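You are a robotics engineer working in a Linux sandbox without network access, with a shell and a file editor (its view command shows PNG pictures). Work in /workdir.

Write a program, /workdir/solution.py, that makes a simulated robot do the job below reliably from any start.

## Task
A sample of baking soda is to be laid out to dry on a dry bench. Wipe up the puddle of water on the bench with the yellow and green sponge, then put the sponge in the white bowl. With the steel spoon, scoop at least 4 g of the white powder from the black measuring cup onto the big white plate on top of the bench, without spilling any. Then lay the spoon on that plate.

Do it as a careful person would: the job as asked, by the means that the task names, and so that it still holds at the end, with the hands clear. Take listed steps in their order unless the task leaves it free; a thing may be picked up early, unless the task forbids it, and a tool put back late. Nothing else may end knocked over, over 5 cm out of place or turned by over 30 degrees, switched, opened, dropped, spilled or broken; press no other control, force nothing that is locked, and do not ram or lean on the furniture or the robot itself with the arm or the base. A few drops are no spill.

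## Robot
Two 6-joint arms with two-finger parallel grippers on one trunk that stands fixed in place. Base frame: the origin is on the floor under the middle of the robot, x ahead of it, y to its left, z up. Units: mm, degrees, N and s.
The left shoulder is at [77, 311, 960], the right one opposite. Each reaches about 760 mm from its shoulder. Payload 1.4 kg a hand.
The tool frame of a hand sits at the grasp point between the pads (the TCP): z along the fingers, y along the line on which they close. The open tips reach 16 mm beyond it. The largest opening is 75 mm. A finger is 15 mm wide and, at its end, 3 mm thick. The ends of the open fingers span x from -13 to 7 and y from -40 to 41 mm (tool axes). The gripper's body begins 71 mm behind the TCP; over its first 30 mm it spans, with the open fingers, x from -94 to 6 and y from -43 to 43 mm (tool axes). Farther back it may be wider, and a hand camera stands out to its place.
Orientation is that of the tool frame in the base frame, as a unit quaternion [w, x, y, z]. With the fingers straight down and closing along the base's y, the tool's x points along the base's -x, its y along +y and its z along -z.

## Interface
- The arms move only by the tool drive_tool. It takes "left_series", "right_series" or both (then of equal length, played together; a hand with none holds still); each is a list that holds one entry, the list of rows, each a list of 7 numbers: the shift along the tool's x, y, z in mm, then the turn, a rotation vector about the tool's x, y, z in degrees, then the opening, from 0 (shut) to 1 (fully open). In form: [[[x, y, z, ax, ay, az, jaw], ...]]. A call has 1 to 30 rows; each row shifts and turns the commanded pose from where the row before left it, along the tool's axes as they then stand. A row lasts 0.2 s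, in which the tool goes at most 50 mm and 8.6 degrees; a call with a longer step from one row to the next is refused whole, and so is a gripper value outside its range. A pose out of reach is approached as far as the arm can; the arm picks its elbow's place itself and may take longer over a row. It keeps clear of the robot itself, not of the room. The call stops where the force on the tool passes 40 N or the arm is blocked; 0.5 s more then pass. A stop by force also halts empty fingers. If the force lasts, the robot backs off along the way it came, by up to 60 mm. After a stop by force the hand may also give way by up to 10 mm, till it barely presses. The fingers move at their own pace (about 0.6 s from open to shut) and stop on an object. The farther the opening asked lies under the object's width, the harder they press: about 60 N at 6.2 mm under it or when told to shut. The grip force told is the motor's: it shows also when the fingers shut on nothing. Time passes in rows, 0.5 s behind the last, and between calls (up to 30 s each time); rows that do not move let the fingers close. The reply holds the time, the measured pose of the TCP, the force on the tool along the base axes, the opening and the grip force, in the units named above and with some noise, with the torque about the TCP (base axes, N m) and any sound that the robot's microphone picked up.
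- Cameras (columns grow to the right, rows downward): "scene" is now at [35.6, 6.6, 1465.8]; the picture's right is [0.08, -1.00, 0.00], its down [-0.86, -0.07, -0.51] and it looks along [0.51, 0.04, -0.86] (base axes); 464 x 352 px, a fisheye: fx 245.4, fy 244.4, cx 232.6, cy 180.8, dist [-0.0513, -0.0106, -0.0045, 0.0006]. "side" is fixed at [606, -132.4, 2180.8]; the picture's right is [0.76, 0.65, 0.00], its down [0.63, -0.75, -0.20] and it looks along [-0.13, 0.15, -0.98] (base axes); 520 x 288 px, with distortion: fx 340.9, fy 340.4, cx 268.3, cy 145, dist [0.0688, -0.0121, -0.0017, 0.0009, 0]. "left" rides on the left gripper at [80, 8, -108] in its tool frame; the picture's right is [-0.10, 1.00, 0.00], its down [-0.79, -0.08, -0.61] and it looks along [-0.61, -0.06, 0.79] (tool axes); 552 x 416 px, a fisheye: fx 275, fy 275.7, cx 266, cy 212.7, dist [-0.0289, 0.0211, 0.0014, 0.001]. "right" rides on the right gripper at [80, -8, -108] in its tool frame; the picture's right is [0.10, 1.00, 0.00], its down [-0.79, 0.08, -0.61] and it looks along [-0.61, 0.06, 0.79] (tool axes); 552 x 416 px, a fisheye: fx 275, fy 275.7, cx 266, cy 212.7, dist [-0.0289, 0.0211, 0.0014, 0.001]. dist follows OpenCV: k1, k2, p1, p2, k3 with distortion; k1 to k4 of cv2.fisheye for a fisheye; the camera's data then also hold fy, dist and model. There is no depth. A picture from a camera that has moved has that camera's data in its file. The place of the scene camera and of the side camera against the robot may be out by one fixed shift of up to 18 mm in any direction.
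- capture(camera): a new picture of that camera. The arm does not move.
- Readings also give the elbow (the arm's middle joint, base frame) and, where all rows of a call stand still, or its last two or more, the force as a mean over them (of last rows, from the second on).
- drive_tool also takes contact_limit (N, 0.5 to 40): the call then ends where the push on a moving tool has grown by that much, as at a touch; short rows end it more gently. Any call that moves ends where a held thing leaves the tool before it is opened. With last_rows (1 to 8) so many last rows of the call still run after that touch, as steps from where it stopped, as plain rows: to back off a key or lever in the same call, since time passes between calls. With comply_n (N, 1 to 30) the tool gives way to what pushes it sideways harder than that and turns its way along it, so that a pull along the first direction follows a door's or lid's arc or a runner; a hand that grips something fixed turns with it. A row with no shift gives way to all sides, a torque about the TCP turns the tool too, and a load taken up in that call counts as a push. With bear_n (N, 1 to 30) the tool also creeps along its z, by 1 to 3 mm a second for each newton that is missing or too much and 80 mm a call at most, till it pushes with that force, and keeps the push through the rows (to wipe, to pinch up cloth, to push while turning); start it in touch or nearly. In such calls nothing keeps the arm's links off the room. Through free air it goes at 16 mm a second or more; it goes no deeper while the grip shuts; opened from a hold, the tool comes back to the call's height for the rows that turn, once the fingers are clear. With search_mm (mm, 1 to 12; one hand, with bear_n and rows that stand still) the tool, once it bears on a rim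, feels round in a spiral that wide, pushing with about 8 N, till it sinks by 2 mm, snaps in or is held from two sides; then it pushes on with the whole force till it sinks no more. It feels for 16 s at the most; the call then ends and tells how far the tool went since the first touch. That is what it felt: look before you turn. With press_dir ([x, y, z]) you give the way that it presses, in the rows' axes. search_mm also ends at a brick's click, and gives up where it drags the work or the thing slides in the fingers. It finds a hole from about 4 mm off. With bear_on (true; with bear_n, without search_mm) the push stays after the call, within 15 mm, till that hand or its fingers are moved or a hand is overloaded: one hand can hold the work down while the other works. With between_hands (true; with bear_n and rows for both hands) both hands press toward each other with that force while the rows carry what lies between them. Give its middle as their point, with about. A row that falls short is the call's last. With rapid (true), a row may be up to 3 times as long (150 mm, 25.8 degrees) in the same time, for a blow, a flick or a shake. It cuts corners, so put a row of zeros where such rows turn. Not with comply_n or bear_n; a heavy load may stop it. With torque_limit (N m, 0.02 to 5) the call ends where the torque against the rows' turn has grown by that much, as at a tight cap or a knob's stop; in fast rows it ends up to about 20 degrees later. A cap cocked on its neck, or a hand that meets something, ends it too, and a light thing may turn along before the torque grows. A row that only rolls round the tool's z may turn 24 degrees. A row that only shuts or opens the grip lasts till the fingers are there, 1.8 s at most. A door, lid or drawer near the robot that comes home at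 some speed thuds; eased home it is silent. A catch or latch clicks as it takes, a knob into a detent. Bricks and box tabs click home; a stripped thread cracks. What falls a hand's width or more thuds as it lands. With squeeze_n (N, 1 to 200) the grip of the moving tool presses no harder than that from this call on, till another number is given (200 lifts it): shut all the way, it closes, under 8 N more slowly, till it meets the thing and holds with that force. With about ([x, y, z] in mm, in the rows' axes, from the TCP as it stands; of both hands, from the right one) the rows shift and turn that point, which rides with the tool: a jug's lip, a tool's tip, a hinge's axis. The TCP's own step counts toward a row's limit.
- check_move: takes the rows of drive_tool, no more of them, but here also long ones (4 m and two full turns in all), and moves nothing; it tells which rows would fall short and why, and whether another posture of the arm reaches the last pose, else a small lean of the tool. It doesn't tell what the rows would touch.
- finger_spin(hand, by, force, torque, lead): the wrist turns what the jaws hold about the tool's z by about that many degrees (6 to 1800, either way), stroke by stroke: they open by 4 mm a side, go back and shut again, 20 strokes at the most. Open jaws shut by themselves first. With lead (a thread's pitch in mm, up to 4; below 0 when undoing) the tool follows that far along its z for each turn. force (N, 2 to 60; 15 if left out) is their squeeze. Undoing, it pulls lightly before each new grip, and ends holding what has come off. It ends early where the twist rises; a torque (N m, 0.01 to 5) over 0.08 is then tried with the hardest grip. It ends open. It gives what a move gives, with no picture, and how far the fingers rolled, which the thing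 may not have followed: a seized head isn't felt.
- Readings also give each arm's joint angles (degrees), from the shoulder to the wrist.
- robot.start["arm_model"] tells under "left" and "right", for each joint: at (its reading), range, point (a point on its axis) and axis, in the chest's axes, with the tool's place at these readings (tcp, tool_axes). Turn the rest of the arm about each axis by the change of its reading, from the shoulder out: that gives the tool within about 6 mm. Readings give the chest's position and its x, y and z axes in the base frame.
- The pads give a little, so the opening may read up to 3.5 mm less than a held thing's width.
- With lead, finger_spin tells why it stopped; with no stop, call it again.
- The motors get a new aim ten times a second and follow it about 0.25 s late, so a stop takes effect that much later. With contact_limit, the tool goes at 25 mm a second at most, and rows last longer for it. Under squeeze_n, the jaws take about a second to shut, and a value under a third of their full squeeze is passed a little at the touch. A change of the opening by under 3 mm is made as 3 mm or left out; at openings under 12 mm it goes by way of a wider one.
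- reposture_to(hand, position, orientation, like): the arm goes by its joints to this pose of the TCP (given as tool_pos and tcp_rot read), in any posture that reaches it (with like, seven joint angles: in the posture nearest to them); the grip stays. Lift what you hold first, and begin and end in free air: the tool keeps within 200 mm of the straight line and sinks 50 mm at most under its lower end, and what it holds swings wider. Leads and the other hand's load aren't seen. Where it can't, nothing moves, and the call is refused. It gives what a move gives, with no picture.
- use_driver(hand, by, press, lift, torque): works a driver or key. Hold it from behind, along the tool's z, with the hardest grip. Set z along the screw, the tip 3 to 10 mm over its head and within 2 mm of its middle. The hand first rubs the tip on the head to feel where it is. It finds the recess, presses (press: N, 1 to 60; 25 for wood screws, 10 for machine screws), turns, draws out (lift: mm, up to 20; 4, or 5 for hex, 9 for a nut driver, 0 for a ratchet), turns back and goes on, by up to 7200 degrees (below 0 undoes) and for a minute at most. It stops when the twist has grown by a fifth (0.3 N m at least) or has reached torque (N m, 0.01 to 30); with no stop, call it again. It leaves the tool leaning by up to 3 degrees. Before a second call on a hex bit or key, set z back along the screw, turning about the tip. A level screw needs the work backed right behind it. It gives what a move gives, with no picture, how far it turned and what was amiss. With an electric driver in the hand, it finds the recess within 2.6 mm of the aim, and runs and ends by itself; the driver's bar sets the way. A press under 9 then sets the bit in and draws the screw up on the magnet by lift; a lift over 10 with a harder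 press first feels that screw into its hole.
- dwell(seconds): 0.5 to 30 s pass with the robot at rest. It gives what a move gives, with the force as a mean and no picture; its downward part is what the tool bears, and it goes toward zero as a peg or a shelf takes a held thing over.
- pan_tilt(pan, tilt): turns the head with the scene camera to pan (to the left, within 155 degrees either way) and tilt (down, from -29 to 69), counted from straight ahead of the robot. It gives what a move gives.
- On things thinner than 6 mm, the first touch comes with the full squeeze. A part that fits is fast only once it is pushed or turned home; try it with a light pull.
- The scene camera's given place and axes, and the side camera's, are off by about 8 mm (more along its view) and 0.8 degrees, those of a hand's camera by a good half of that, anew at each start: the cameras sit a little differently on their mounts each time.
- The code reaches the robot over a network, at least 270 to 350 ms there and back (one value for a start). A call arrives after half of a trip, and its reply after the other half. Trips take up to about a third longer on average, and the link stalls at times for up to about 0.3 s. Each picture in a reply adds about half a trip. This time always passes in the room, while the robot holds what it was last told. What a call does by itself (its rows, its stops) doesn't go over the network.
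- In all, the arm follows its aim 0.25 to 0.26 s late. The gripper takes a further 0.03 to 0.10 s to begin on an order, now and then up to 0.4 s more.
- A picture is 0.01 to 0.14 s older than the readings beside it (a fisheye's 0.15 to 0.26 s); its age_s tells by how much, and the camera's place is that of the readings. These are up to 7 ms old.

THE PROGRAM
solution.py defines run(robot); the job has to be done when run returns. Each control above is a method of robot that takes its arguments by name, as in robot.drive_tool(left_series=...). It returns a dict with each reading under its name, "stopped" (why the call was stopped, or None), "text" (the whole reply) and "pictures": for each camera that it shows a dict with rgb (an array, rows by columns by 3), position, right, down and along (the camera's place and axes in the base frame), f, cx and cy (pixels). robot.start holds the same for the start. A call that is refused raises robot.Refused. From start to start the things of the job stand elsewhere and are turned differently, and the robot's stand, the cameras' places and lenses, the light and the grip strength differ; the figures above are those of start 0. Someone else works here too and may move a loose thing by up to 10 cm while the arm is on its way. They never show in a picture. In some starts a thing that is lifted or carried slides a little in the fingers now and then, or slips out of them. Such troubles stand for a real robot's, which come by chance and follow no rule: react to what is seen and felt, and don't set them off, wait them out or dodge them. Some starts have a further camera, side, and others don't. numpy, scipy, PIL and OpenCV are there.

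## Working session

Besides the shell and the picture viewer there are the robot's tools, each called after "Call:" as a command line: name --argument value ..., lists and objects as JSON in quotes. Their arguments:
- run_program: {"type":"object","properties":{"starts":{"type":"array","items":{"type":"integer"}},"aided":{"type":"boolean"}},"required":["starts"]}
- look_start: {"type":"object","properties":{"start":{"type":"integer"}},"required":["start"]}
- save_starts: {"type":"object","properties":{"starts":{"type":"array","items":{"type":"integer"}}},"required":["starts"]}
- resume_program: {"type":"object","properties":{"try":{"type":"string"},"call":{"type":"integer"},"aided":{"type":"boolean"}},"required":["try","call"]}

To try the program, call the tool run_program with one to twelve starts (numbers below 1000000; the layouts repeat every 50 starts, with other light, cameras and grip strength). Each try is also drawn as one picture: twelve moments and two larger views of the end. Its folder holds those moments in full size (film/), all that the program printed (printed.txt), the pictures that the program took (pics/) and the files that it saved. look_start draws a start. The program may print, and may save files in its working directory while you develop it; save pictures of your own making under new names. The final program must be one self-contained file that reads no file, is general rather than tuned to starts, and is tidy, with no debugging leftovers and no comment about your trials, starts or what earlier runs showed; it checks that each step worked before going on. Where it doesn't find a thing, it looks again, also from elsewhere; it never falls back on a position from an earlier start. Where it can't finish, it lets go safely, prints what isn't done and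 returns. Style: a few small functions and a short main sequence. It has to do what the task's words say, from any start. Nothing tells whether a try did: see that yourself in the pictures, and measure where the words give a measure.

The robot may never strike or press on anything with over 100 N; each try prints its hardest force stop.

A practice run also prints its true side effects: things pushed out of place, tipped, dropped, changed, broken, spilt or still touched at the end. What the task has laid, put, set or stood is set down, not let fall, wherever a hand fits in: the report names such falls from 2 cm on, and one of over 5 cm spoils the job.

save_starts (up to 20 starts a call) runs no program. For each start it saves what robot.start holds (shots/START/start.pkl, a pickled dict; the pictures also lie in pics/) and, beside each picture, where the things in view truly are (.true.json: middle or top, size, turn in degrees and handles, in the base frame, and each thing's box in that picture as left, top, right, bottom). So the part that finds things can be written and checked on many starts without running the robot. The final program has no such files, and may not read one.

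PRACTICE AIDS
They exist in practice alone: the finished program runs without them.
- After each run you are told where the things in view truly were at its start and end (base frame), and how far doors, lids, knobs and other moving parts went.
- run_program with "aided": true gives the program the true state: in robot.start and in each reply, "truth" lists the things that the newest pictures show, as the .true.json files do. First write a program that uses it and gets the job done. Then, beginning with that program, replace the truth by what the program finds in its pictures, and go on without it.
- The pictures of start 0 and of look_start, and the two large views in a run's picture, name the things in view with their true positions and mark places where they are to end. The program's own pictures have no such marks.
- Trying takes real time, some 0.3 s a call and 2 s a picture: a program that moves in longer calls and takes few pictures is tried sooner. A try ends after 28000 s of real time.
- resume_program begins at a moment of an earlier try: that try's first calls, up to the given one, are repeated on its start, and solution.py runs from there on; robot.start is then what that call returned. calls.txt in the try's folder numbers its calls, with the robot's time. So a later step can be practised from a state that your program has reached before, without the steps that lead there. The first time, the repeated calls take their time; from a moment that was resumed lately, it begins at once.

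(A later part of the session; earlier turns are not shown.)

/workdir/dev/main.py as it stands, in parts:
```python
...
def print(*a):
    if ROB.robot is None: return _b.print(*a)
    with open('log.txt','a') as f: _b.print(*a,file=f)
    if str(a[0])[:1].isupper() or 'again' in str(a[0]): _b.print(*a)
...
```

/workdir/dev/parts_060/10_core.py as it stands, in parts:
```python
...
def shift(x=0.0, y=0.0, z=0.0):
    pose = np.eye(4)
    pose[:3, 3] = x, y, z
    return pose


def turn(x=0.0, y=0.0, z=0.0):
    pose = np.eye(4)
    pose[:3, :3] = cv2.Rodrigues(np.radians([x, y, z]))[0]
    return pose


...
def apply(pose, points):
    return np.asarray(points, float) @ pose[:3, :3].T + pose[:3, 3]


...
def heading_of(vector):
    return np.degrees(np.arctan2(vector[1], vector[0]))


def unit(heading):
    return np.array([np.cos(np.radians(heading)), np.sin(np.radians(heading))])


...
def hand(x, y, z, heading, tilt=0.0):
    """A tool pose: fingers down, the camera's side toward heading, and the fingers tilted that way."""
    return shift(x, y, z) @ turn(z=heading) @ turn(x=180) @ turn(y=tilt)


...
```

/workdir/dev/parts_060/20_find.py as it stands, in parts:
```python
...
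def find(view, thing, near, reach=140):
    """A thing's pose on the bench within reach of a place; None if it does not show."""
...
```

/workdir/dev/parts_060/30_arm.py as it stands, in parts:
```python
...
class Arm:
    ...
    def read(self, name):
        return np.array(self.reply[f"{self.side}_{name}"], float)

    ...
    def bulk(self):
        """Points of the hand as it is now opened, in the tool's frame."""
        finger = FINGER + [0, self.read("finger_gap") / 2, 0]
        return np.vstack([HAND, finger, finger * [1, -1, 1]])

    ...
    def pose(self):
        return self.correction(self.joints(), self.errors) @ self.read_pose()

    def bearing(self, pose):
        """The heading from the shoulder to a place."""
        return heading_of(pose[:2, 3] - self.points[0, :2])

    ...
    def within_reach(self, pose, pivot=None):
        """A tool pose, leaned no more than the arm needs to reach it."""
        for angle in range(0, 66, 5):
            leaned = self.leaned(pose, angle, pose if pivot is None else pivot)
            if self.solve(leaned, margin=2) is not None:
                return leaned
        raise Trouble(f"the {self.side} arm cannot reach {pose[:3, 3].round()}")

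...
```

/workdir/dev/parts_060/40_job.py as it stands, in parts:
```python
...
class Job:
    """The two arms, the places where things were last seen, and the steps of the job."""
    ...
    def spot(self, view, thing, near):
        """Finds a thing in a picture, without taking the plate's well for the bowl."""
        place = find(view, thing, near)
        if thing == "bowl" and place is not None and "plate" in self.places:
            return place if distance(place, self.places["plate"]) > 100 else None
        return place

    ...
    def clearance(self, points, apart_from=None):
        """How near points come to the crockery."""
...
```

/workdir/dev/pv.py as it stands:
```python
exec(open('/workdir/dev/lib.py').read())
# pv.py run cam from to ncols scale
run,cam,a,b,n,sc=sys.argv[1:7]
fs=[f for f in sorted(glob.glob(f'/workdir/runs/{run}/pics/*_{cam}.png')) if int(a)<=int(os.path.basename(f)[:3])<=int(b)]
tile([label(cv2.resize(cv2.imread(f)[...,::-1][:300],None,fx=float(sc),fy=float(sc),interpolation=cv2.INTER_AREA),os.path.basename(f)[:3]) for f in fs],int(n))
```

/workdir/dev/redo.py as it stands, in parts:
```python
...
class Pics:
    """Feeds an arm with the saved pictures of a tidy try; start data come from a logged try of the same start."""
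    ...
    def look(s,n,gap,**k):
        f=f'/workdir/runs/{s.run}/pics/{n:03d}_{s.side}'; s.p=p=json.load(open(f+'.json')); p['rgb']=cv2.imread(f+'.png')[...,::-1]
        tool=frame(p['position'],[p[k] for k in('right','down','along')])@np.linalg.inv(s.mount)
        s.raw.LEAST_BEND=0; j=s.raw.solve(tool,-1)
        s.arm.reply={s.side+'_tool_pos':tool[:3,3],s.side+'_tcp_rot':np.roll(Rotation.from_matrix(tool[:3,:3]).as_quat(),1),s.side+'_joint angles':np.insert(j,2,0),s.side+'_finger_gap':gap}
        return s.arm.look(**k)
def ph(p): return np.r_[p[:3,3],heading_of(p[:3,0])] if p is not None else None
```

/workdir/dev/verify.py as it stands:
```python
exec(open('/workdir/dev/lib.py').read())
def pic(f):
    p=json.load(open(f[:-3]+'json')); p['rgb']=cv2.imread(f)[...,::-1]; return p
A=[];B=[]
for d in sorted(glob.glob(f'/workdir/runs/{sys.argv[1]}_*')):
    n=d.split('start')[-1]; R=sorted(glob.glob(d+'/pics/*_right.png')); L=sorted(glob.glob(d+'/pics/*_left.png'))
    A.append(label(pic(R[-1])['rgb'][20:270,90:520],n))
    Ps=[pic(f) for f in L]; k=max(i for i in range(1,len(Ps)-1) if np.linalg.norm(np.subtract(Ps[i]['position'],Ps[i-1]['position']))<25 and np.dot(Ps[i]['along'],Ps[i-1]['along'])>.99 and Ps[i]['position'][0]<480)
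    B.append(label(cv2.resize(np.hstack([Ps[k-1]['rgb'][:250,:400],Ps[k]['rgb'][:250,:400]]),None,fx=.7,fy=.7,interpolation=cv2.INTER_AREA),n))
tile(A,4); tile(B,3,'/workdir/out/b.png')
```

View /workdir/out/b.png

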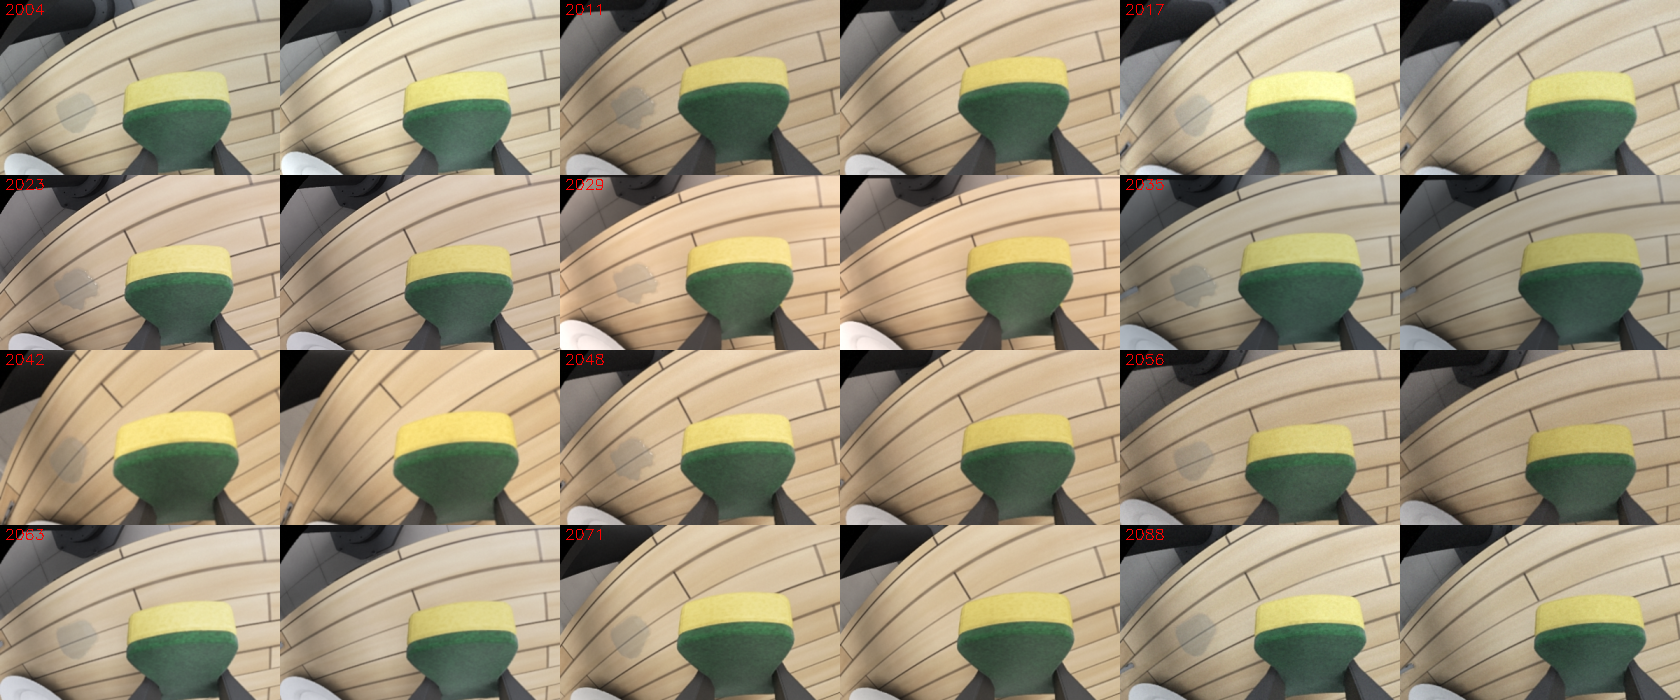

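Call:
run_program --starts '[3000,3002,3005,3009,3012,3018,3024,3028,3031,3034,3041,3046]'

```text
start 3000: the program ran to its end; ended at 316 s after 122 calls; force stops 0; side effects: none; picture: runs/062_start3000/film.png
truly, at the start (base frame, mm): sponge middle [492.0, 246.0, 816.0]; used cereal bowl middle [648.0, 190.0, 834.0], turned -105.0 degrees; spoon middle [330.0, -150.0, 809.0], turned -90.0 degrees; measuring cup middle [515.0, -290.0, 828.0], turned -31.0 degrees; dinner plate middle [520.0, -70.0, 812.0], turned -90.0 degrees; cutlery basket middle [446.0, 746.0, 833.0], turned 0.0 degrees; left bench drawer middle [490.0, 132.0, 674.0], slid to 0.0 (shut 0.0, open 420.0)
truly, at the end (base frame, mm): sponge middle [652.0, 189.0, 841.0]; used cereal bowl middle [648.0, 190.0, 834.0], turned -105.0 degrees; spoon middle [478.0, -96.0, 823.0], turned 84.0 degrees; measuring cup middle [515.0, -290.0, 828.0], turned -31.0 degrees; dinner plate middle [520.0, -70.0, 812.0], turned -90.0 degrees; used mug middle [400.0, -718.0, 847.0], turned -90.0 degrees; right bench drawer middle [490.0, -513.0, 674.0], slid to 0.0 (shut 0.0, open 420.0); cutlery basket middle [446.0, 746.0, 833.0], turned 0.0 degrees
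truly, parts that move: left bench drawer slides from 0 (shut) to 420 (open) mm: 0 at the start, 0 to 0 on the way, 0 at the end; right bench drawer slides from 0 (shut) to 420 (open) mm: 0 at the start, 0 to 0 on the way, 0 at the end; spray bottle trigger turns from 0 (shut) to 20 (open) degrees: -0 at the start, -0 to -0 on the way, -0 at the end; kitchen scale tare button slides from 0 (shut) to 2 (open) mm: -0 at the start, -0 to -0 on the way, -0 at the end
About 11 g of powder are on the plate.
The job is done.

start 3002: the program ran to its end; ended at 344 s after 125 calls; force stops 0; side effects: none; picture: runs/062_start3002/film.png
truly, at the start (base frame, mm): sponge middle [453.0, 173.0, 816.0]; used cereal bowl middle [620.0, 180.0, 834.0], turned -90.0 degrees; spoon middle [270.0, -126.0, 809.0], turned 84.0 degrees; measuring cup middle [475.0, -252.0, 828.0], turned -101.0 degrees; dinner plate middle [470.0, -20.0, 812.0], turned -90.0 degrees; left bench drawer middle [441.0, 182.0, 674.0], slid to 0.0 (shut 0.0, open 420.0)
truly, at the end (base frame, mm): sponge middle [621.0, 178.0, 841.0]; used cereal bowl middle [620.0, 180.0, 834.0], turned -90.0 degrees; spoon middle [432.0, -45.0, 822.0], turned 86.0 degrees; measuring cup middle [475.0, -252.0, 828.0], turned -100.0 degrees; dinner plate middle [470.0, -20.0, 812.0], turned -90.0 degrees; used mug middle [350.0, -668.0, 847.0], turned -90.0 degrees; right bench drawer middle [440.0, -463.0, 674.0], slid to 0.0 (shut 0.0, open 420.0); cutlery basket middle [396.0, 796.0, 833.0], turned 0.0 degrees
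truly, parts that move: left bench drawer slides from 0 (shut) to 420 (open) mm: 0 at the start, 0 to 0 on the way, 0 at the end; right bench drawer slides from 0 (shut) to 420 (open) mm: 0 at the start, 0 to 0 on the way, 0 at the end; kitchen scale tare button slides from 0 (shut) to 2 (open) mm: -0 at the start, -0 to -0 on the way, -0 at the end
About 11 g of powder are on the plate.
The job is done.

start 3005: the program ran to its end; ended at 344 s after 133 calls; force stops 0; side effects: none; picture: runs/062_start3005/film.png
truly, at the start (base frame, mm): sponge middle [552.0, 188.0, 816.0]; used cereal bowl middle [716.0, 229.0, 834.0], turned -102.0 degrees; spoon middle [370.0, -75.0, 809.0], turned -85.0 degrees; measuring cup middle [488.0, -218.0, 828.0], turned 2.0 degrees; dinner plate middle [570.0, -20.0, 812.0], turned -90.0 degrees; cutlery basket middle [496.0, 796.0, 833.0], turned 0.0 degrees
truly, at the end (base frame, mm): sponge middle [725.0, 228.0, 843.0]; used cereal bowl middle [716.0, 229.0, 834.0], turned -102.0 degrees; spoon middle [532.0, -50.0, 822.0], turned 94.0 degrees; measuring cup middle [488.0, -218.0, 828.0], turned 2.0 degrees; dinner plate middle [570.0, -20.0, 812.0], turned -90.0 degrees; used mug middle [450.0, -668.0, 847.0], turned -90.0 degrees; right bench drawer middle [540.0, -463.0, 674.0], slid to 0.0 (shut 0.0, open 420.0)
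truly, parts that move: right bench drawer slides from 0 (shut) to 420 (open) mm: 0 at the start, 0 to 0 on the way, 0 at the end; left bench drawer slides from 0 (shut) to 420 (open) mm: 0 at the start, 0 to 0 on the way, 0 at the end; spray bottle trigger turns from 0 (shut) to 20 (open) degrees: -0 at the start, -0 to -0 on the way, -0 at the end; kitchen scale tare button slides from 0 (shut) to 2 (open) mm: -0 at the start, -0 to -0 on the way, -0 at the end
About 15 g of powder are on the plate.
The job is done.

start 3009: the program ran to its end; ended at 320 s after 121 calls; force stops 0; side effects: none; picture: runs/062_start3009/film.png
truly, at the start (base frame, mm): sponge middle [546.0, 172.0, 816.0]; used cereal bowl middle [720.0, 130.0, 834.0], turned -90.0 degrees; spoon middle [372.0, -78.0, 809.0], turned -100.0 degrees; measuring cup middle [490.0, -305.0, 828.0], turned -87.0 degrees; dinner plate middle [570.0, -70.0, 812.0], turned -90.0 degrees; cutlery basket middle [496.0, 746.0, 833.0], turned 0.0 degrees
truly, at the end (base frame, mm): sponge middle [728.0, 126.0, 843.0]; used cereal bowl middle [720.0, 130.0, 834.0], turned -90.0 degrees; spoon middle [531.0, -103.0, 822.0], turned 99.0 degrees; measuring cup middle [490.0, -305.0, 828.0], turned -87.0 degrees; dinner plate middle [570.0, -70.0, 812.0], turned -90.0 degrees; used mug middle [450.0, -718.0, 847.0], turned -90.0 degrees; right bench drawer middle [540.0, -513.0, 674.0], slid to 0.0 (shut 0.0, open 420.0)
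truly, parts that move: right bench drawer slides from 0 (shut) to 420 (open) mm: 0 at the start, 0 to 0 on the way, 0 at the end; left bench drawer slides from 0 (shut) to 420 (open) mm: 0 at the start, 0 to 0 on the way, 0 at the end; spray bottle trigger turns from 0 (shut) to 20 (open) degrees: -0 at the start, -0 to -0 on the way, -0 at the end; kitchen scale tare button slides from 0 (shut) to 2 (open) mm: -0 at the start, -0 to -0 on the way, -0 at the end
About 15 g of powder are on the plate.
The job is done.

start 3012: the program ran to its end; ended at 360 s after 133 calls; force stops 0; side effects: none; picture: runs/062_start3012/film.png
truly, at the start (base frame, mm): sponge middle [503.0, 320.0, 816.0]; used cereal bowl middle [720.0, 180.0, 834.0], turned -90.0 degrees; spoon middle [404.0, -118.0, 809.0], turned -90.0 degrees; measuring cup middle [577.0, -264.0, 828.0], turned -76.0 degrees; dinner plate middle [570.0, -20.0, 812.0], turned -90.0 degrees; cutlery basket middle [496.0, 796.0, 833.0], turned 0.0 degrees
truly, at the end (base frame, mm): sponge middle [732.0, 178.0, 844.0]; used cereal bowl middle [720.0, 180.0, 834.0], turned -90.0 degrees; spoon middle [524.0, -44.0, 823.0], turned 90.0 degrees; measuring cup middle [577.0, -264.0, 828.0], turned -76.0 degrees; dinner plate middle [570.0, -20.0, 812.0], turned -90.0 degrees; used mug middle [450.0, -668.0, 847.0], turned -90.0 degrees; right bench drawer middle [540.0, -463.0, 674.0], slid to 0.0 (shut 0.0, open 420.0)
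truly, parts that move: right bench drawer slides from 0 (shut) to 420 (open) mm: 0 at the start, 0 to 0 on the way, 0 at the end; left bench drawer slides from 0 (shut) to 420 (open) mm: 0 at the start, 0 to 0 on the way, 0 at the end; spray bottle trigger turns from 0 (shut) to 20 (open) degrees: -0 at the start, -0 to -0 on the way, -0 at the end; kitchen scale tare button slides from 0 (shut) to 2 (open) mm: -0 at the start, -0 to -0 on the way, -0 at the end
About 12 g of powder are on the plate.
The job is done.

start 3018: the program ran to its end; ended at 355 s after 137 calls; force stops 0; side effects: none; picture: runs/062_start3018/film.png
truly, at the start (base frame, mm): sponge middle [505.0, 310.0, 816.0]; used cereal bowl middle [670.0, 180.0, 834.0], turned -90.0 degrees; spoon middle [324.0, -89.0, 809.0], turned -72.0 degrees; measuring cup middle [497.0, -263.0, 828.0], turned -124.0 degrees; dinner plate middle [520.0, -20.0, 812.0], turned -90.0 degrees; cutlery basket middle [446.0, 796.0, 833.0], turned 0.0 degrees
truly, at the end (base frame, mm): sponge middle [675.0, 177.0, 841.0]; used cereal bowl middle [670.0, 180.0, 834.0], turned -90.0 degrees; spoon middle [490.0, -63.0, 823.0], turned 105.0 degrees; measuring cup middle [497.0, -263.0, 828.0], turned -124.0 degrees; dinner plate middle [520.0, -20.0, 812.0], turned -90.0 degrees; used mug middle [400.0, -668.0, 847.0], turned -90.0 degrees; right bench drawer middle [490.0, -463.0, 674.0], slid to 0.0 (shut 0.0, open 420.0)
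truly, parts that move: right bench drawer slides from 0 (shut) to 420 (open) mm: 0 at the start, 0 to 0 on the way, 0 at the end; left bench drawer slides from 0 (shut) to 420 (open) mm: 0 at the start, 0 to 0 on the way, 0 at the end; spray bottle trigger turns from 0 (shut) to 20 (open) degrees: -0 at the start, -0 to -0 on the way, -0 at the end; kitchen scale tare button slides from 0 (shut) to 2 (open) mm: -0 at the start, -0 to -0 on the way, -0 at the end
Trying again, as the spoon slipped out of the fingers.
About 9 g of powder are on the plate.
The job is done.

start 3024: the program ran to its end; ended at 331 s after 123 calls; force stops 0; side effects: none; picture: runs/062_start3024/film.png
truly, at the start (base frame, mm): sponge middle [569.0, 179.0, 816.0]; used cereal bowl middle [720.0, 180.0, 834.0], turned -90.0 degrees; spoon middle [380.0, -100.0, 809.0], turned -90.0 degrees; measuring cup middle [503.0, -247.0, 828.0], turned 30.0 degrees; dinner plate middle [570.0, -20.0, 812.0], turned -90.0 degrees; left bench drawer middle [540.0, 182.0, 674.0], slid to 0.0 (shut 0.0, open 420.0)
truly, at the end (base frame, mm): sponge middle [729.0, 177.0, 843.0]; used cereal bowl middle [720.0, 180.0, 834.0], turned -90.0 degrees; spoon middle [529.0, -51.0, 822.0], turned 96.0 degrees; measuring cup middle [503.0, -246.0, 828.0], turned 30.0 degrees; dinner plate middle [570.0, -20.0, 812.0], turned -90.0 degrees; used mug middle [450.0, -668.0, 847.0], turned -90.0 degrees; right bench drawer middle [540.0, -463.0, 674.0], slid to 0.0 (shut 0.0, open 420.0)
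truly, parts that move: left bench drawer slides from 0 (shut) to 420 (open) mm: 0 at the start, 0 to 0 on the way, 0 at the end; right bench drawer slides from 0 (shut) to 420 (open) mm: 0 at the start, 0 to 0 on the way, 0 at the end; spray bottle trigger turns from 0 (shut) to 20 (open) degrees: -0 at the start, -0 to -0 on the way, -0 at the end; kitchen scale tare button slides from 0 (shut) to 2 (open) mm: -0 at the start, -0 to -0 on the way, -0 at the end
About 10 g of powder are on the plate.
The job is done.

start 3028: the program ran to its end; ended at 309 s after 122 calls; force stops 0; side effects: none; picture: runs/062_start3028/film.png
truly, at the start (base frame, mm): sponge middle [451.0, 255.0, 816.0]; used cereal bowl middle [620.0, 130.0, 834.0], turned -90.0 degrees; spoon middle [285.0, -77.0, 809.0], turned -90.0 degrees; measuring cup middle [478.0, -299.0, 828.0], turned 16.0 degrees; dinner plate middle [470.0, -70.0, 812.0], turned -90.0 degrees; cutlery basket middle [396.0, 746.0, 833.0], turned 0.0 degrees; left bench drawer middle [440.0, 132.0, 674.0], slid to 0.0 (shut 0.0, open 420.0)
truly, at the end (base frame, mm): sponge middle [624.0, 127.0, 841.0]; used cereal bowl middle [620.0, 130.0, 834.0], turned -90.0 degrees; spoon middle [443.0, -112.0, 822.0], turned 117.0 degrees; measuring cup middle [478.0, -299.0, 828.0], turned 16.0 degrees; dinner plate middle [470.0, -70.0, 812.0], turned -90.0 degrees; used mug middle [350.0, -718.0, 847.0], turned -90.0 degrees; right bench drawer middle [440.0, -513.0, 674.0], slid to 0.0 (shut 0.0, open 420.0); cutlery basket middle [396.0, 746.0, 833.0], turned 0.0 degrees
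truly, parts that move: left bench drawer slides from 0 (shut) to 420 (open) mm: 0 at the start, 0 to 0 on the way, 0 at the end; right bench drawer slides from 0 (shut) to 420 (open) mm: 0 at the start, 0 to 0 on the way, 0 at the end; spray bottle trigger turns from 0 (shut) to 20 (open) degrees: -0 at the start, -0 to -0 on the way, -0 at the end; kitchen scale tare button slides from 0 (shut) to 2 (open) mm: -0 at the start, -0 to -0 on the way, -0 at the end
About 12 g of powder are on the plate.
The job is done.

start 3031: the program ran to its end; ended at 641 s after 255 calls; force stops 0; side effects: none; picture: runs/062_start3031/film.png
truly, at the start (base frame, mm): sponge middle [531.0, 307.0, 816.0]; used cereal bowl middle [724.0, 318.0, 834.0], turned 149.0 degrees; spoon middle [380.0, -144.0, 809.0], turned 75.0 degrees; measuring cup middle [496.0, -262.0, 828.0], turned -85.0 degrees; dinner plate middle [570.0, -20.0, 812.0], turned -90.0 degrees; cutlery basket middle [496.0, 796.0, 833.0], turned 0.0 degrees
truly, at the end (base frame, mm): sponge middle [734.0, 318.0, 842.0]; used cereal bowl middle [724.0, 318.0, 834.0], turned 149.0 degrees; spoon middle [535.0, -52.0, 822.0], turned 97.0 degrees; measuring cup middle [509.0, -279.0, 828.0], turned -92.0 degrees; dinner plate middle [570.0, -20.0, 812.0], turned -90.0 degrees; used mug middle [450.0, -668.0, 847.0], turned -90.0 degrees; right bench drawer middle [540.0, -463.0, 674.0], slid to 0.0 (shut 0.0, open 420.0)
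truly, parts that move: right bench drawer slides from 0 (shut) to 420 (open) mm: 0 at the start, 0 to 0 on the way, 0 at the end; left bench drawer slides from 0 (shut) to 420 (open) mm: 0 at the start, 0 to 0 on the way, 0 at the end; spray bottle trigger turns from 0 (shut) to 20 (open) degrees: -0 at the start, -0 to -0 on the way, -0 at the end; kitchen scale tare button slides from 0 (shut) to 2 (open) mm: -0 at the start, -0 to -0 on the way, -0 at the end
Trying again, as the spoon lay tipped to one side.
Trying again, as the spoon slipped out of the fingers.
Trying again, as the spoon lay tipped to one side.
Trying again, as the spoon lay where it could not be grasped.
Trying again, as the spoon lay tipped to one side.
About 14 g of powder are on the plate.
The job is done.

start 3034: the program ran to its end; ended at 328 s after 124 calls; force stops 0; side effects: none; picture: runs/062_start3034/film.png
truly, at the start (base frame, mm): sponge middle [523.0, 395.0, 816.0]; used cereal bowl middle [670.0, 230.0, 834.0], turned -90.0 degrees; spoon middle [323.0, -61.0, 809.0], turned -100.0 degrees; measuring cup middle [437.0, -214.0, 828.0], turned -91.0 degrees; dinner plate middle [520.0, 30.0, 812.0], turned -90.0 degrees
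truly, at the end (base frame, mm): sponge middle [676.0, 228.0, 841.0]; used cereal bowl middle [670.0, 230.0, 834.0], turned -90.0 degrees; spoon middle [484.0, -6.0, 822.0], turned 102.0 degrees; measuring cup middle [437.0, -214.0, 828.0], turned -91.0 degrees; dinner plate middle [520.0, 30.0, 812.0], turned -90.0 degrees; used mug middle [400.0, -618.0, 847.0], turned -90.0 degrees; right bench drawer middle [490.0, -413.0, 674.0], slid to 0.0 (shut 0.0, open 420.0)
truly, parts that move: right bench drawer slides from 0 (shut) to 420 (open) mm: 0 at the start, 0 to 0 on the way, 0 at the end; left bench drawer slides from 0 (shut) to 420 (open) mm: 0 at the start, 0 to 0 on the way, 0 at the end; spray bottle trigger turns from 0 (shut) to 20 (open) degrees: -0 at the start, -0 to -0 on the way, -0 at the end; kitchen scale tare button slides from 0 (shut) to 2 (open) mm: -0 at the start, -0 to -0 on the way, -0 at the end
About 14 g of powder are on the plate.
The job is done.

start 3041: the program ran to its end; ended at 326 s after 126 calls; force stops 0; side effects: none; picture: runs/062_start3041/film.png
truly, at the start (base frame, mm): sponge middle [575.0, 335.0, 816.0]; used cereal bowl middle [720.0, 180.0, 834.0], turned -90.0 degrees; spoon middle [361.0, -54.0, 809.0], turned -76.0 degrees; measuring cup middle [526.0, -256.0, 828.0], turned -77.0 degrees; dinner plate middle [570.0, -20.0, 812.0], turned -90.0 degrees
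truly, at the end (base frame, mm): sponge middle [729.0, 178.0, 843.0]; used cereal bowl middle [720.0, 180.0, 834.0], turned -90.0 degrees; spoon middle [529.0, -52.0, 822.0], turned 95.0 degrees; measuring cup middle [526.0, -256.0, 828.0], turned -77.0 degrees; dinner plate middle [570.0, -20.0, 812.0], turned -90.0 degrees; used mug middle [450.0, -668.0, 847.0], turned -90.0 degrees; right bench drawer middle [540.0, -463.0, 674.0], slid to 0.0 (shut 0.0, open 420.0)
truly, parts that move: right bench drawer slides from 0 (shut) to 420 (open) mm: 0 at the start, 0 to 0 on the way, 0 at the end; left bench drawer slides from 0 (shut) to 420 (open) mm: 0 at the start, 0 to 0 on the way, 0 at the end; spray bottle trigger turns from 0 (shut) to 20 (open) degrees: -0 at the start, -0 to -0 on the way, -0 at the end; kitchen scale tare button slides from 0 (shut) to 2 (open) mm: -0 at the start, -0 to -0 on the way, -0 at the end
About 13 g of powder are on the plate.
The job is done.

start 3046: the program ran to its end; ended at 321 s after 123 calls; force stops 0; side effects: none; picture: runs/062_start3046/film.png
truly, at the start (base frame, mm): sponge middle [470.0, 299.0, 816.0]; used cereal bowl middle [647.0, 160.0, 834.0], turned 172.0 degrees; spoon middle [330.0, -150.0, 809.0], turned -90.0 degrees; measuring cup middle [454.0, -293.0, 828.0], turned 11.0 degrees; dinner plate middle [520.0, -70.0, 812.0], turned -90.0 degrees; left bench drawer middle [490.0, 132.0, 674.0], slid to 0.0 (shut 0.0, open 420.0)
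truly, at the end (base frame, mm): sponge middle [653.0, 157.0, 841.0]; used cereal bowl middle [647.0, 160.0, 834.0], turned 172.0 degrees; spoon middle [489.0, -109.0, 823.0], turned 106.0 degrees; measuring cup middle [454.0, -293.0, 828.0], turned 11.0 degrees; dinner plate middle [520.0, -70.0, 812.0], turned -90.0 degrees; used mug middle [400.0, -718.0, 847.0], turned -90.0 degrees; right bench drawer middle [490.0, -513.0, 674.0], slid to 0.0 (shut 0.0, open 420.0); cutlery basket middle [446.0, 746.0, 833.0], turned 0.0 degrees
truly, parts that move: left bench drawer slides from 0 (shut) to 420 (open) mm: 0 at the start, 0 to 0 on the way, 0 at the end; right bench drawer slides from 0 (shut) to 420 (open) mm: 0 at the start, 0 to 0 on the way, 0 at the end; spray bottle trigger turns from 0 (shut) to 20 (open) degrees: -0 at the start, -0 to -0 on the way, -0 at the end; detergent flap release slides from 0 (shut) to 3 (open) mm: -0 at the start, -0 to -0 on the way, -0 at the end; kitchen scale tare button slides from 0 (shut) to 2 (open) mm: -0 at the start, -0 to -0 on the way, -0 at the end
About 10 g of powder are on the plate.
The job is done.
```

```bash
cd /workdir && python3 dev/verify.py 062 && cp out/a.png out/c.png && python3 dev/pv.py 062_start3031 right 85 260 5 0.6
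```

```text
(no output)
```

View /workdir/out/c.png

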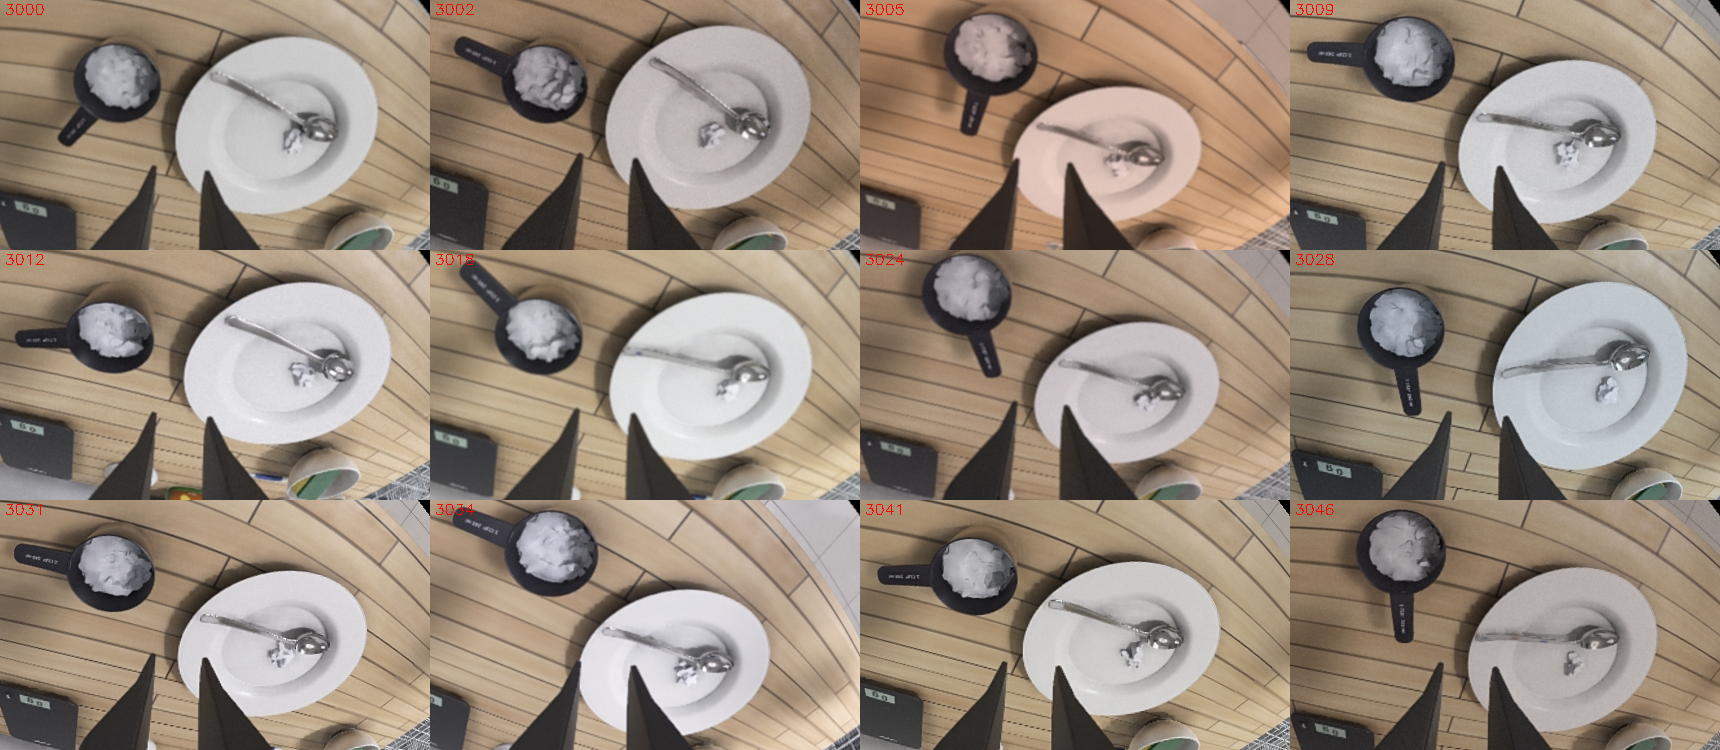

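View /workdir/out/b.png

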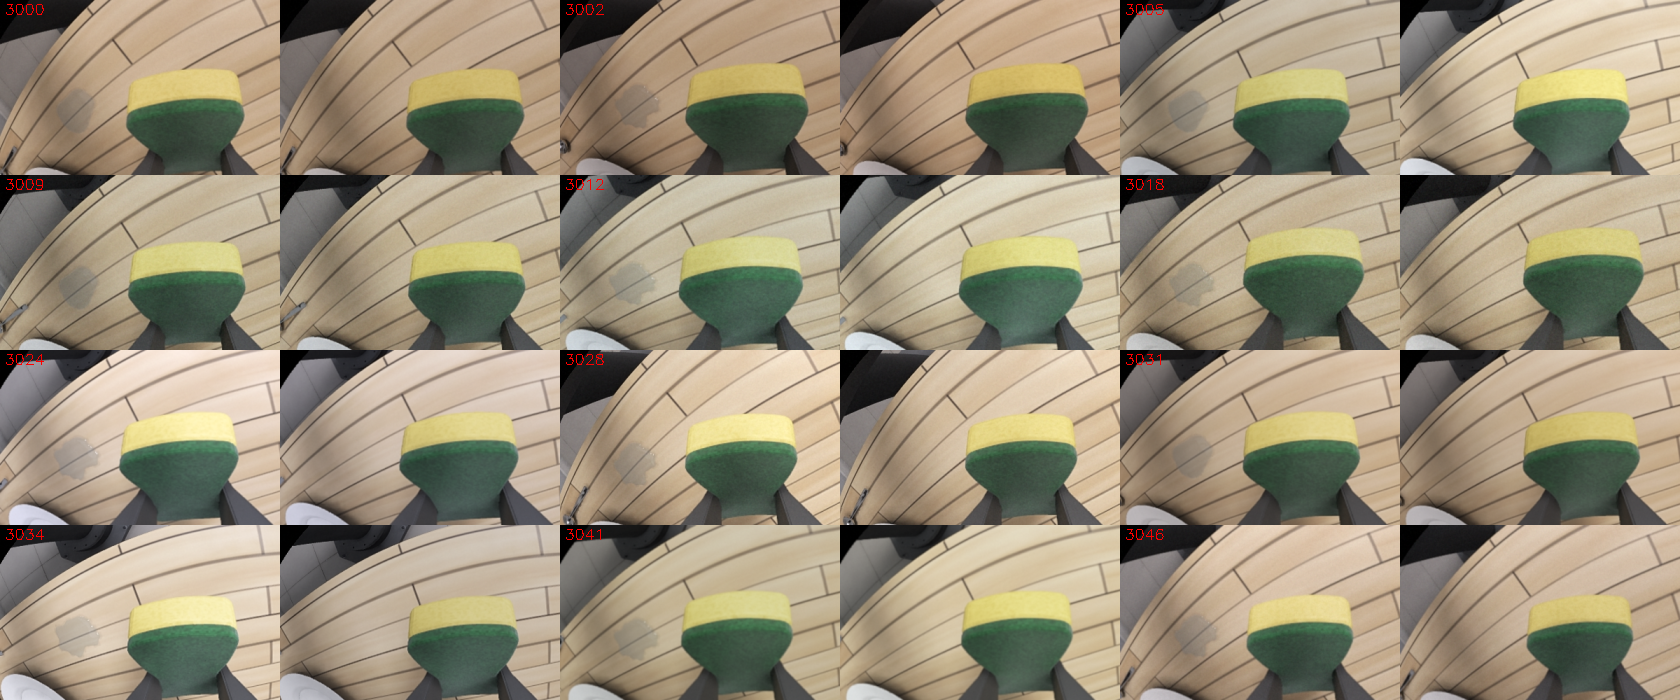

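View /workdir/out/a.png

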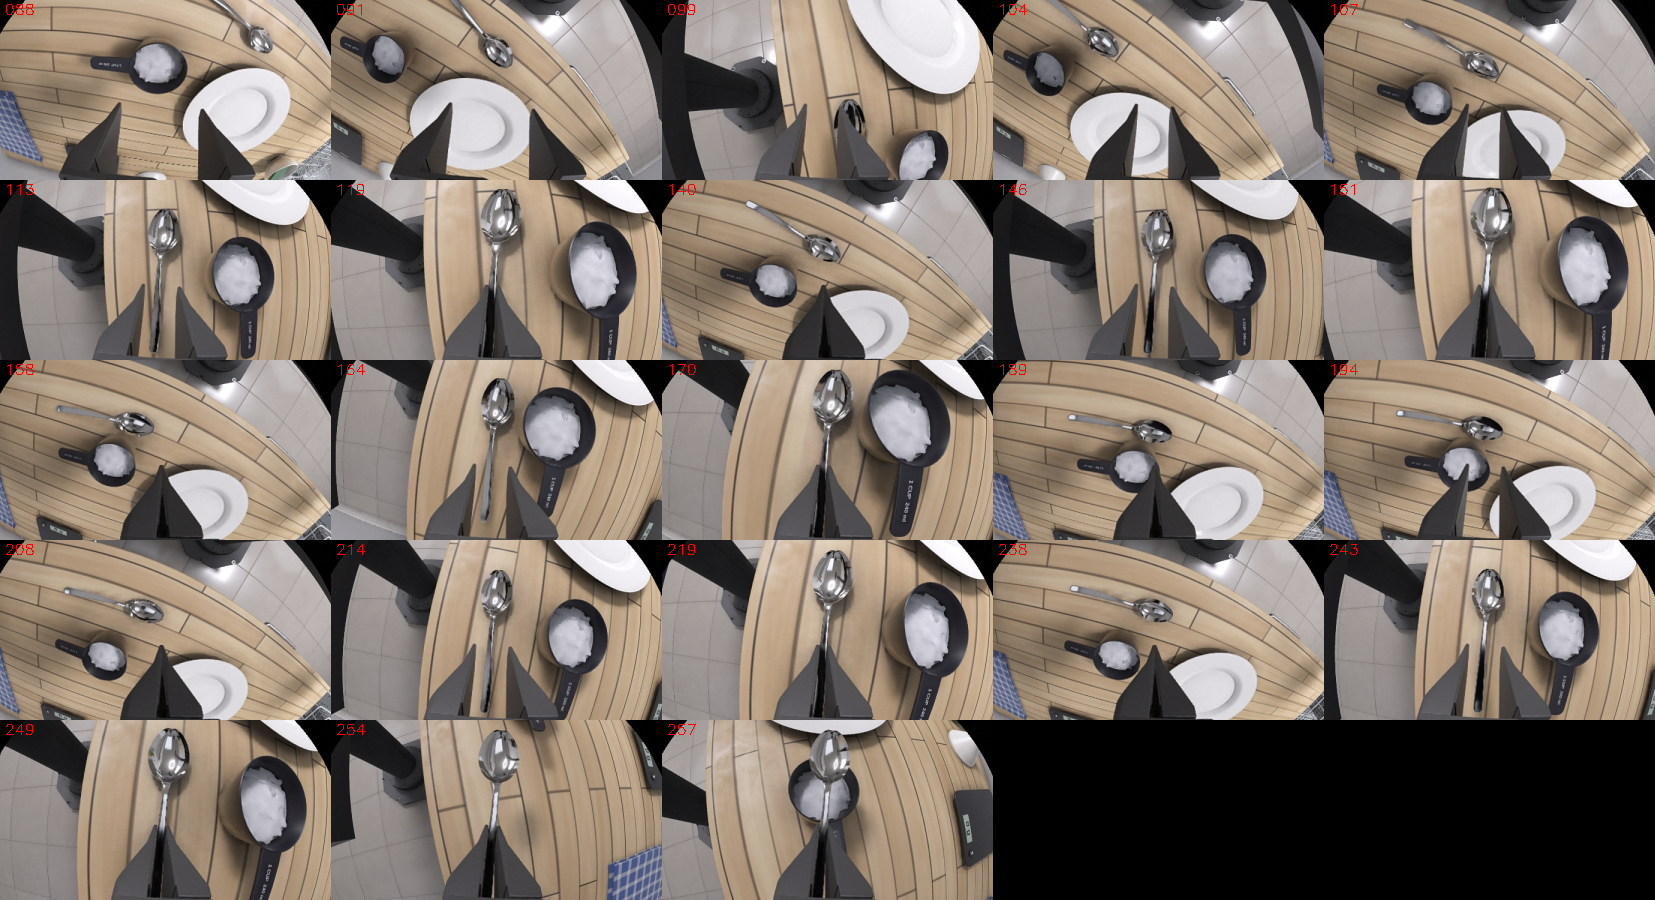

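```bash
cd /workdir && cat > dev/t53.py <<'E'
exec(open('/workdir/dev/redo.py').read())
P=Pics('062_start3031','054_start1014'); a=P.arm; J=Job.__new__(Job); J.places={'plate':shift(570,-20,800),'cup':shift(494,-233,800)@turn(z=-85),'spoon':shift(396,-83,800)@turn(z=75)}
seq=[(2,75),(85,75),(88,75),(91,75),(104,30),(107,30),(113,30),(119,8),(140,0),(146,30),(151,8),(158,0),(164,30),(170,8),(189,0),(194,30),(208,0),(214,30),(219,8),(238,0),(243,30),(249,8),(257,8)]
for n,g in seq:
    if not os.path.exists(f'runs/062_start3031/pics/{n:03d}_right.png'): continue
    v=P.look(n,g)
    if n<88: continue
    r={t:find(v,t,J.places[t]) for t in('cup','spoon')}; J.places.update({k:x for k,x in r.items() if x is not None})
    print(n,'cup',None if r['cup'] is None else ph(r['cup'])[[0,1,3]].round(),'spoon',None if r['spoon'] is None else ph(r['spoon'])[[0,1,3]].round(),'hand clear',round(J.clearance(apply(a.pose(),a.bulk()))))
    if n in(119,170,219,194):
        a.reply['right_finger_gap']=0; place=J.places['spoon']
        if n==194: spot=place; H=a.bearing(place)+np.array([180,150,210,120,240,90,270])
        else: spot=place@shift(-138); H=heading_of(spot[:,0])+np.array([0,180,30,210,-30,150]); H=H[unit(H-a.bearing(spot))[0]<0]
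        Q=[a.within_reach(hand(*spot[:2,3],813,h)) for h in H]; print('   press',H.round(),[round(J.clearance(apply(q,a.bulk()))) for q in Q],[round(J.clearance(apply(shift(z=30)@q,a.bulk()))) for q in Q])
E
python3 dev/t53.py
```

```text
88 cup [ 479. -239.  -85.] spoon [384. -88.  75.] hand clear 90
91 cup [ 479. -232.  -84.] spoon [384. -82.  75.] hand clear 126
104 cup [ 478. -233.  -84.] spoon [ 396. -175.   82.] hand clear 135
107 cup [ 477. -236.  -84.] spoon [ 395. -180.   83.] hand clear 99
113 cup [ 475. -234.  -85.] spoon [ 394. -178.   81.] hand clear 31
119 cup [ 476. -235.  -85.] spoon [ 396. -178.   78.] hand clear 39
   press [258. 108. 228.] [30, 58, 30] [51, 75, 49]
140 cup [ 477. -231.  -84.] spoon [ 399. -175.   80.] hand clear 100
146 cup [ 477. -234.  -85.] spoon [ 400. -178.   80.] hand clear 32
151 cup [ 477. -234.  -85.] spoon [ 399. -178.   80.] hand clear 39
158 cup [ 478. -231.  -83.] spoon [ 411. -220.   98.] hand clear 100
164 cup [ 478. -235.  -84.] spoon [ 411. -221.   97.] hand clear 22
170 cup [ 478. -234.  -84.] spoon [ 414. -221.   93.] hand clear 25
   press [ 93. 123. 243.] [40, 37, 9] [48, 50, 26]
189 cup [ 478. -231.  -84.] spoon [ 418. -219.   95.] hand clear 90
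194 cup [ 479. -232.  -84.] spoon [ 418. -219.   95.] hand clear 82
   press [193. 163. 223. 133. 253. 103. 283.] [0, 0, 0, 0, 0, 0, 0] [0, 0, 0, 0, 8, 4, 7]
208 cup [ 493. -247.  -91.] spoon [ 396. -211.   96.] hand clear 113
214 cup [ 493. -251.  -92.] spoon [ 397. -214.   94.] hand clear 36
219 cup [ 492. -251.  -93.] spoon [ 399. -213.   89.] hand clear 34
   press [ 89. 119. 239.] [47, 43, 29] [63, 59, 45]
238 cup [ 492. -247.  -91.] spoon [ 401. -212.   91.] hand clear 102
243 cup [ 492. -250.  -92.] spoon [ 401. -214.   91.] hand clear 36
249 cup [ 492. -251.  -93.] spoon [ 401. -213.   90.] hand clear 35
257 cup [ 494. -248.  -91.] spoon None hand clear 17
```

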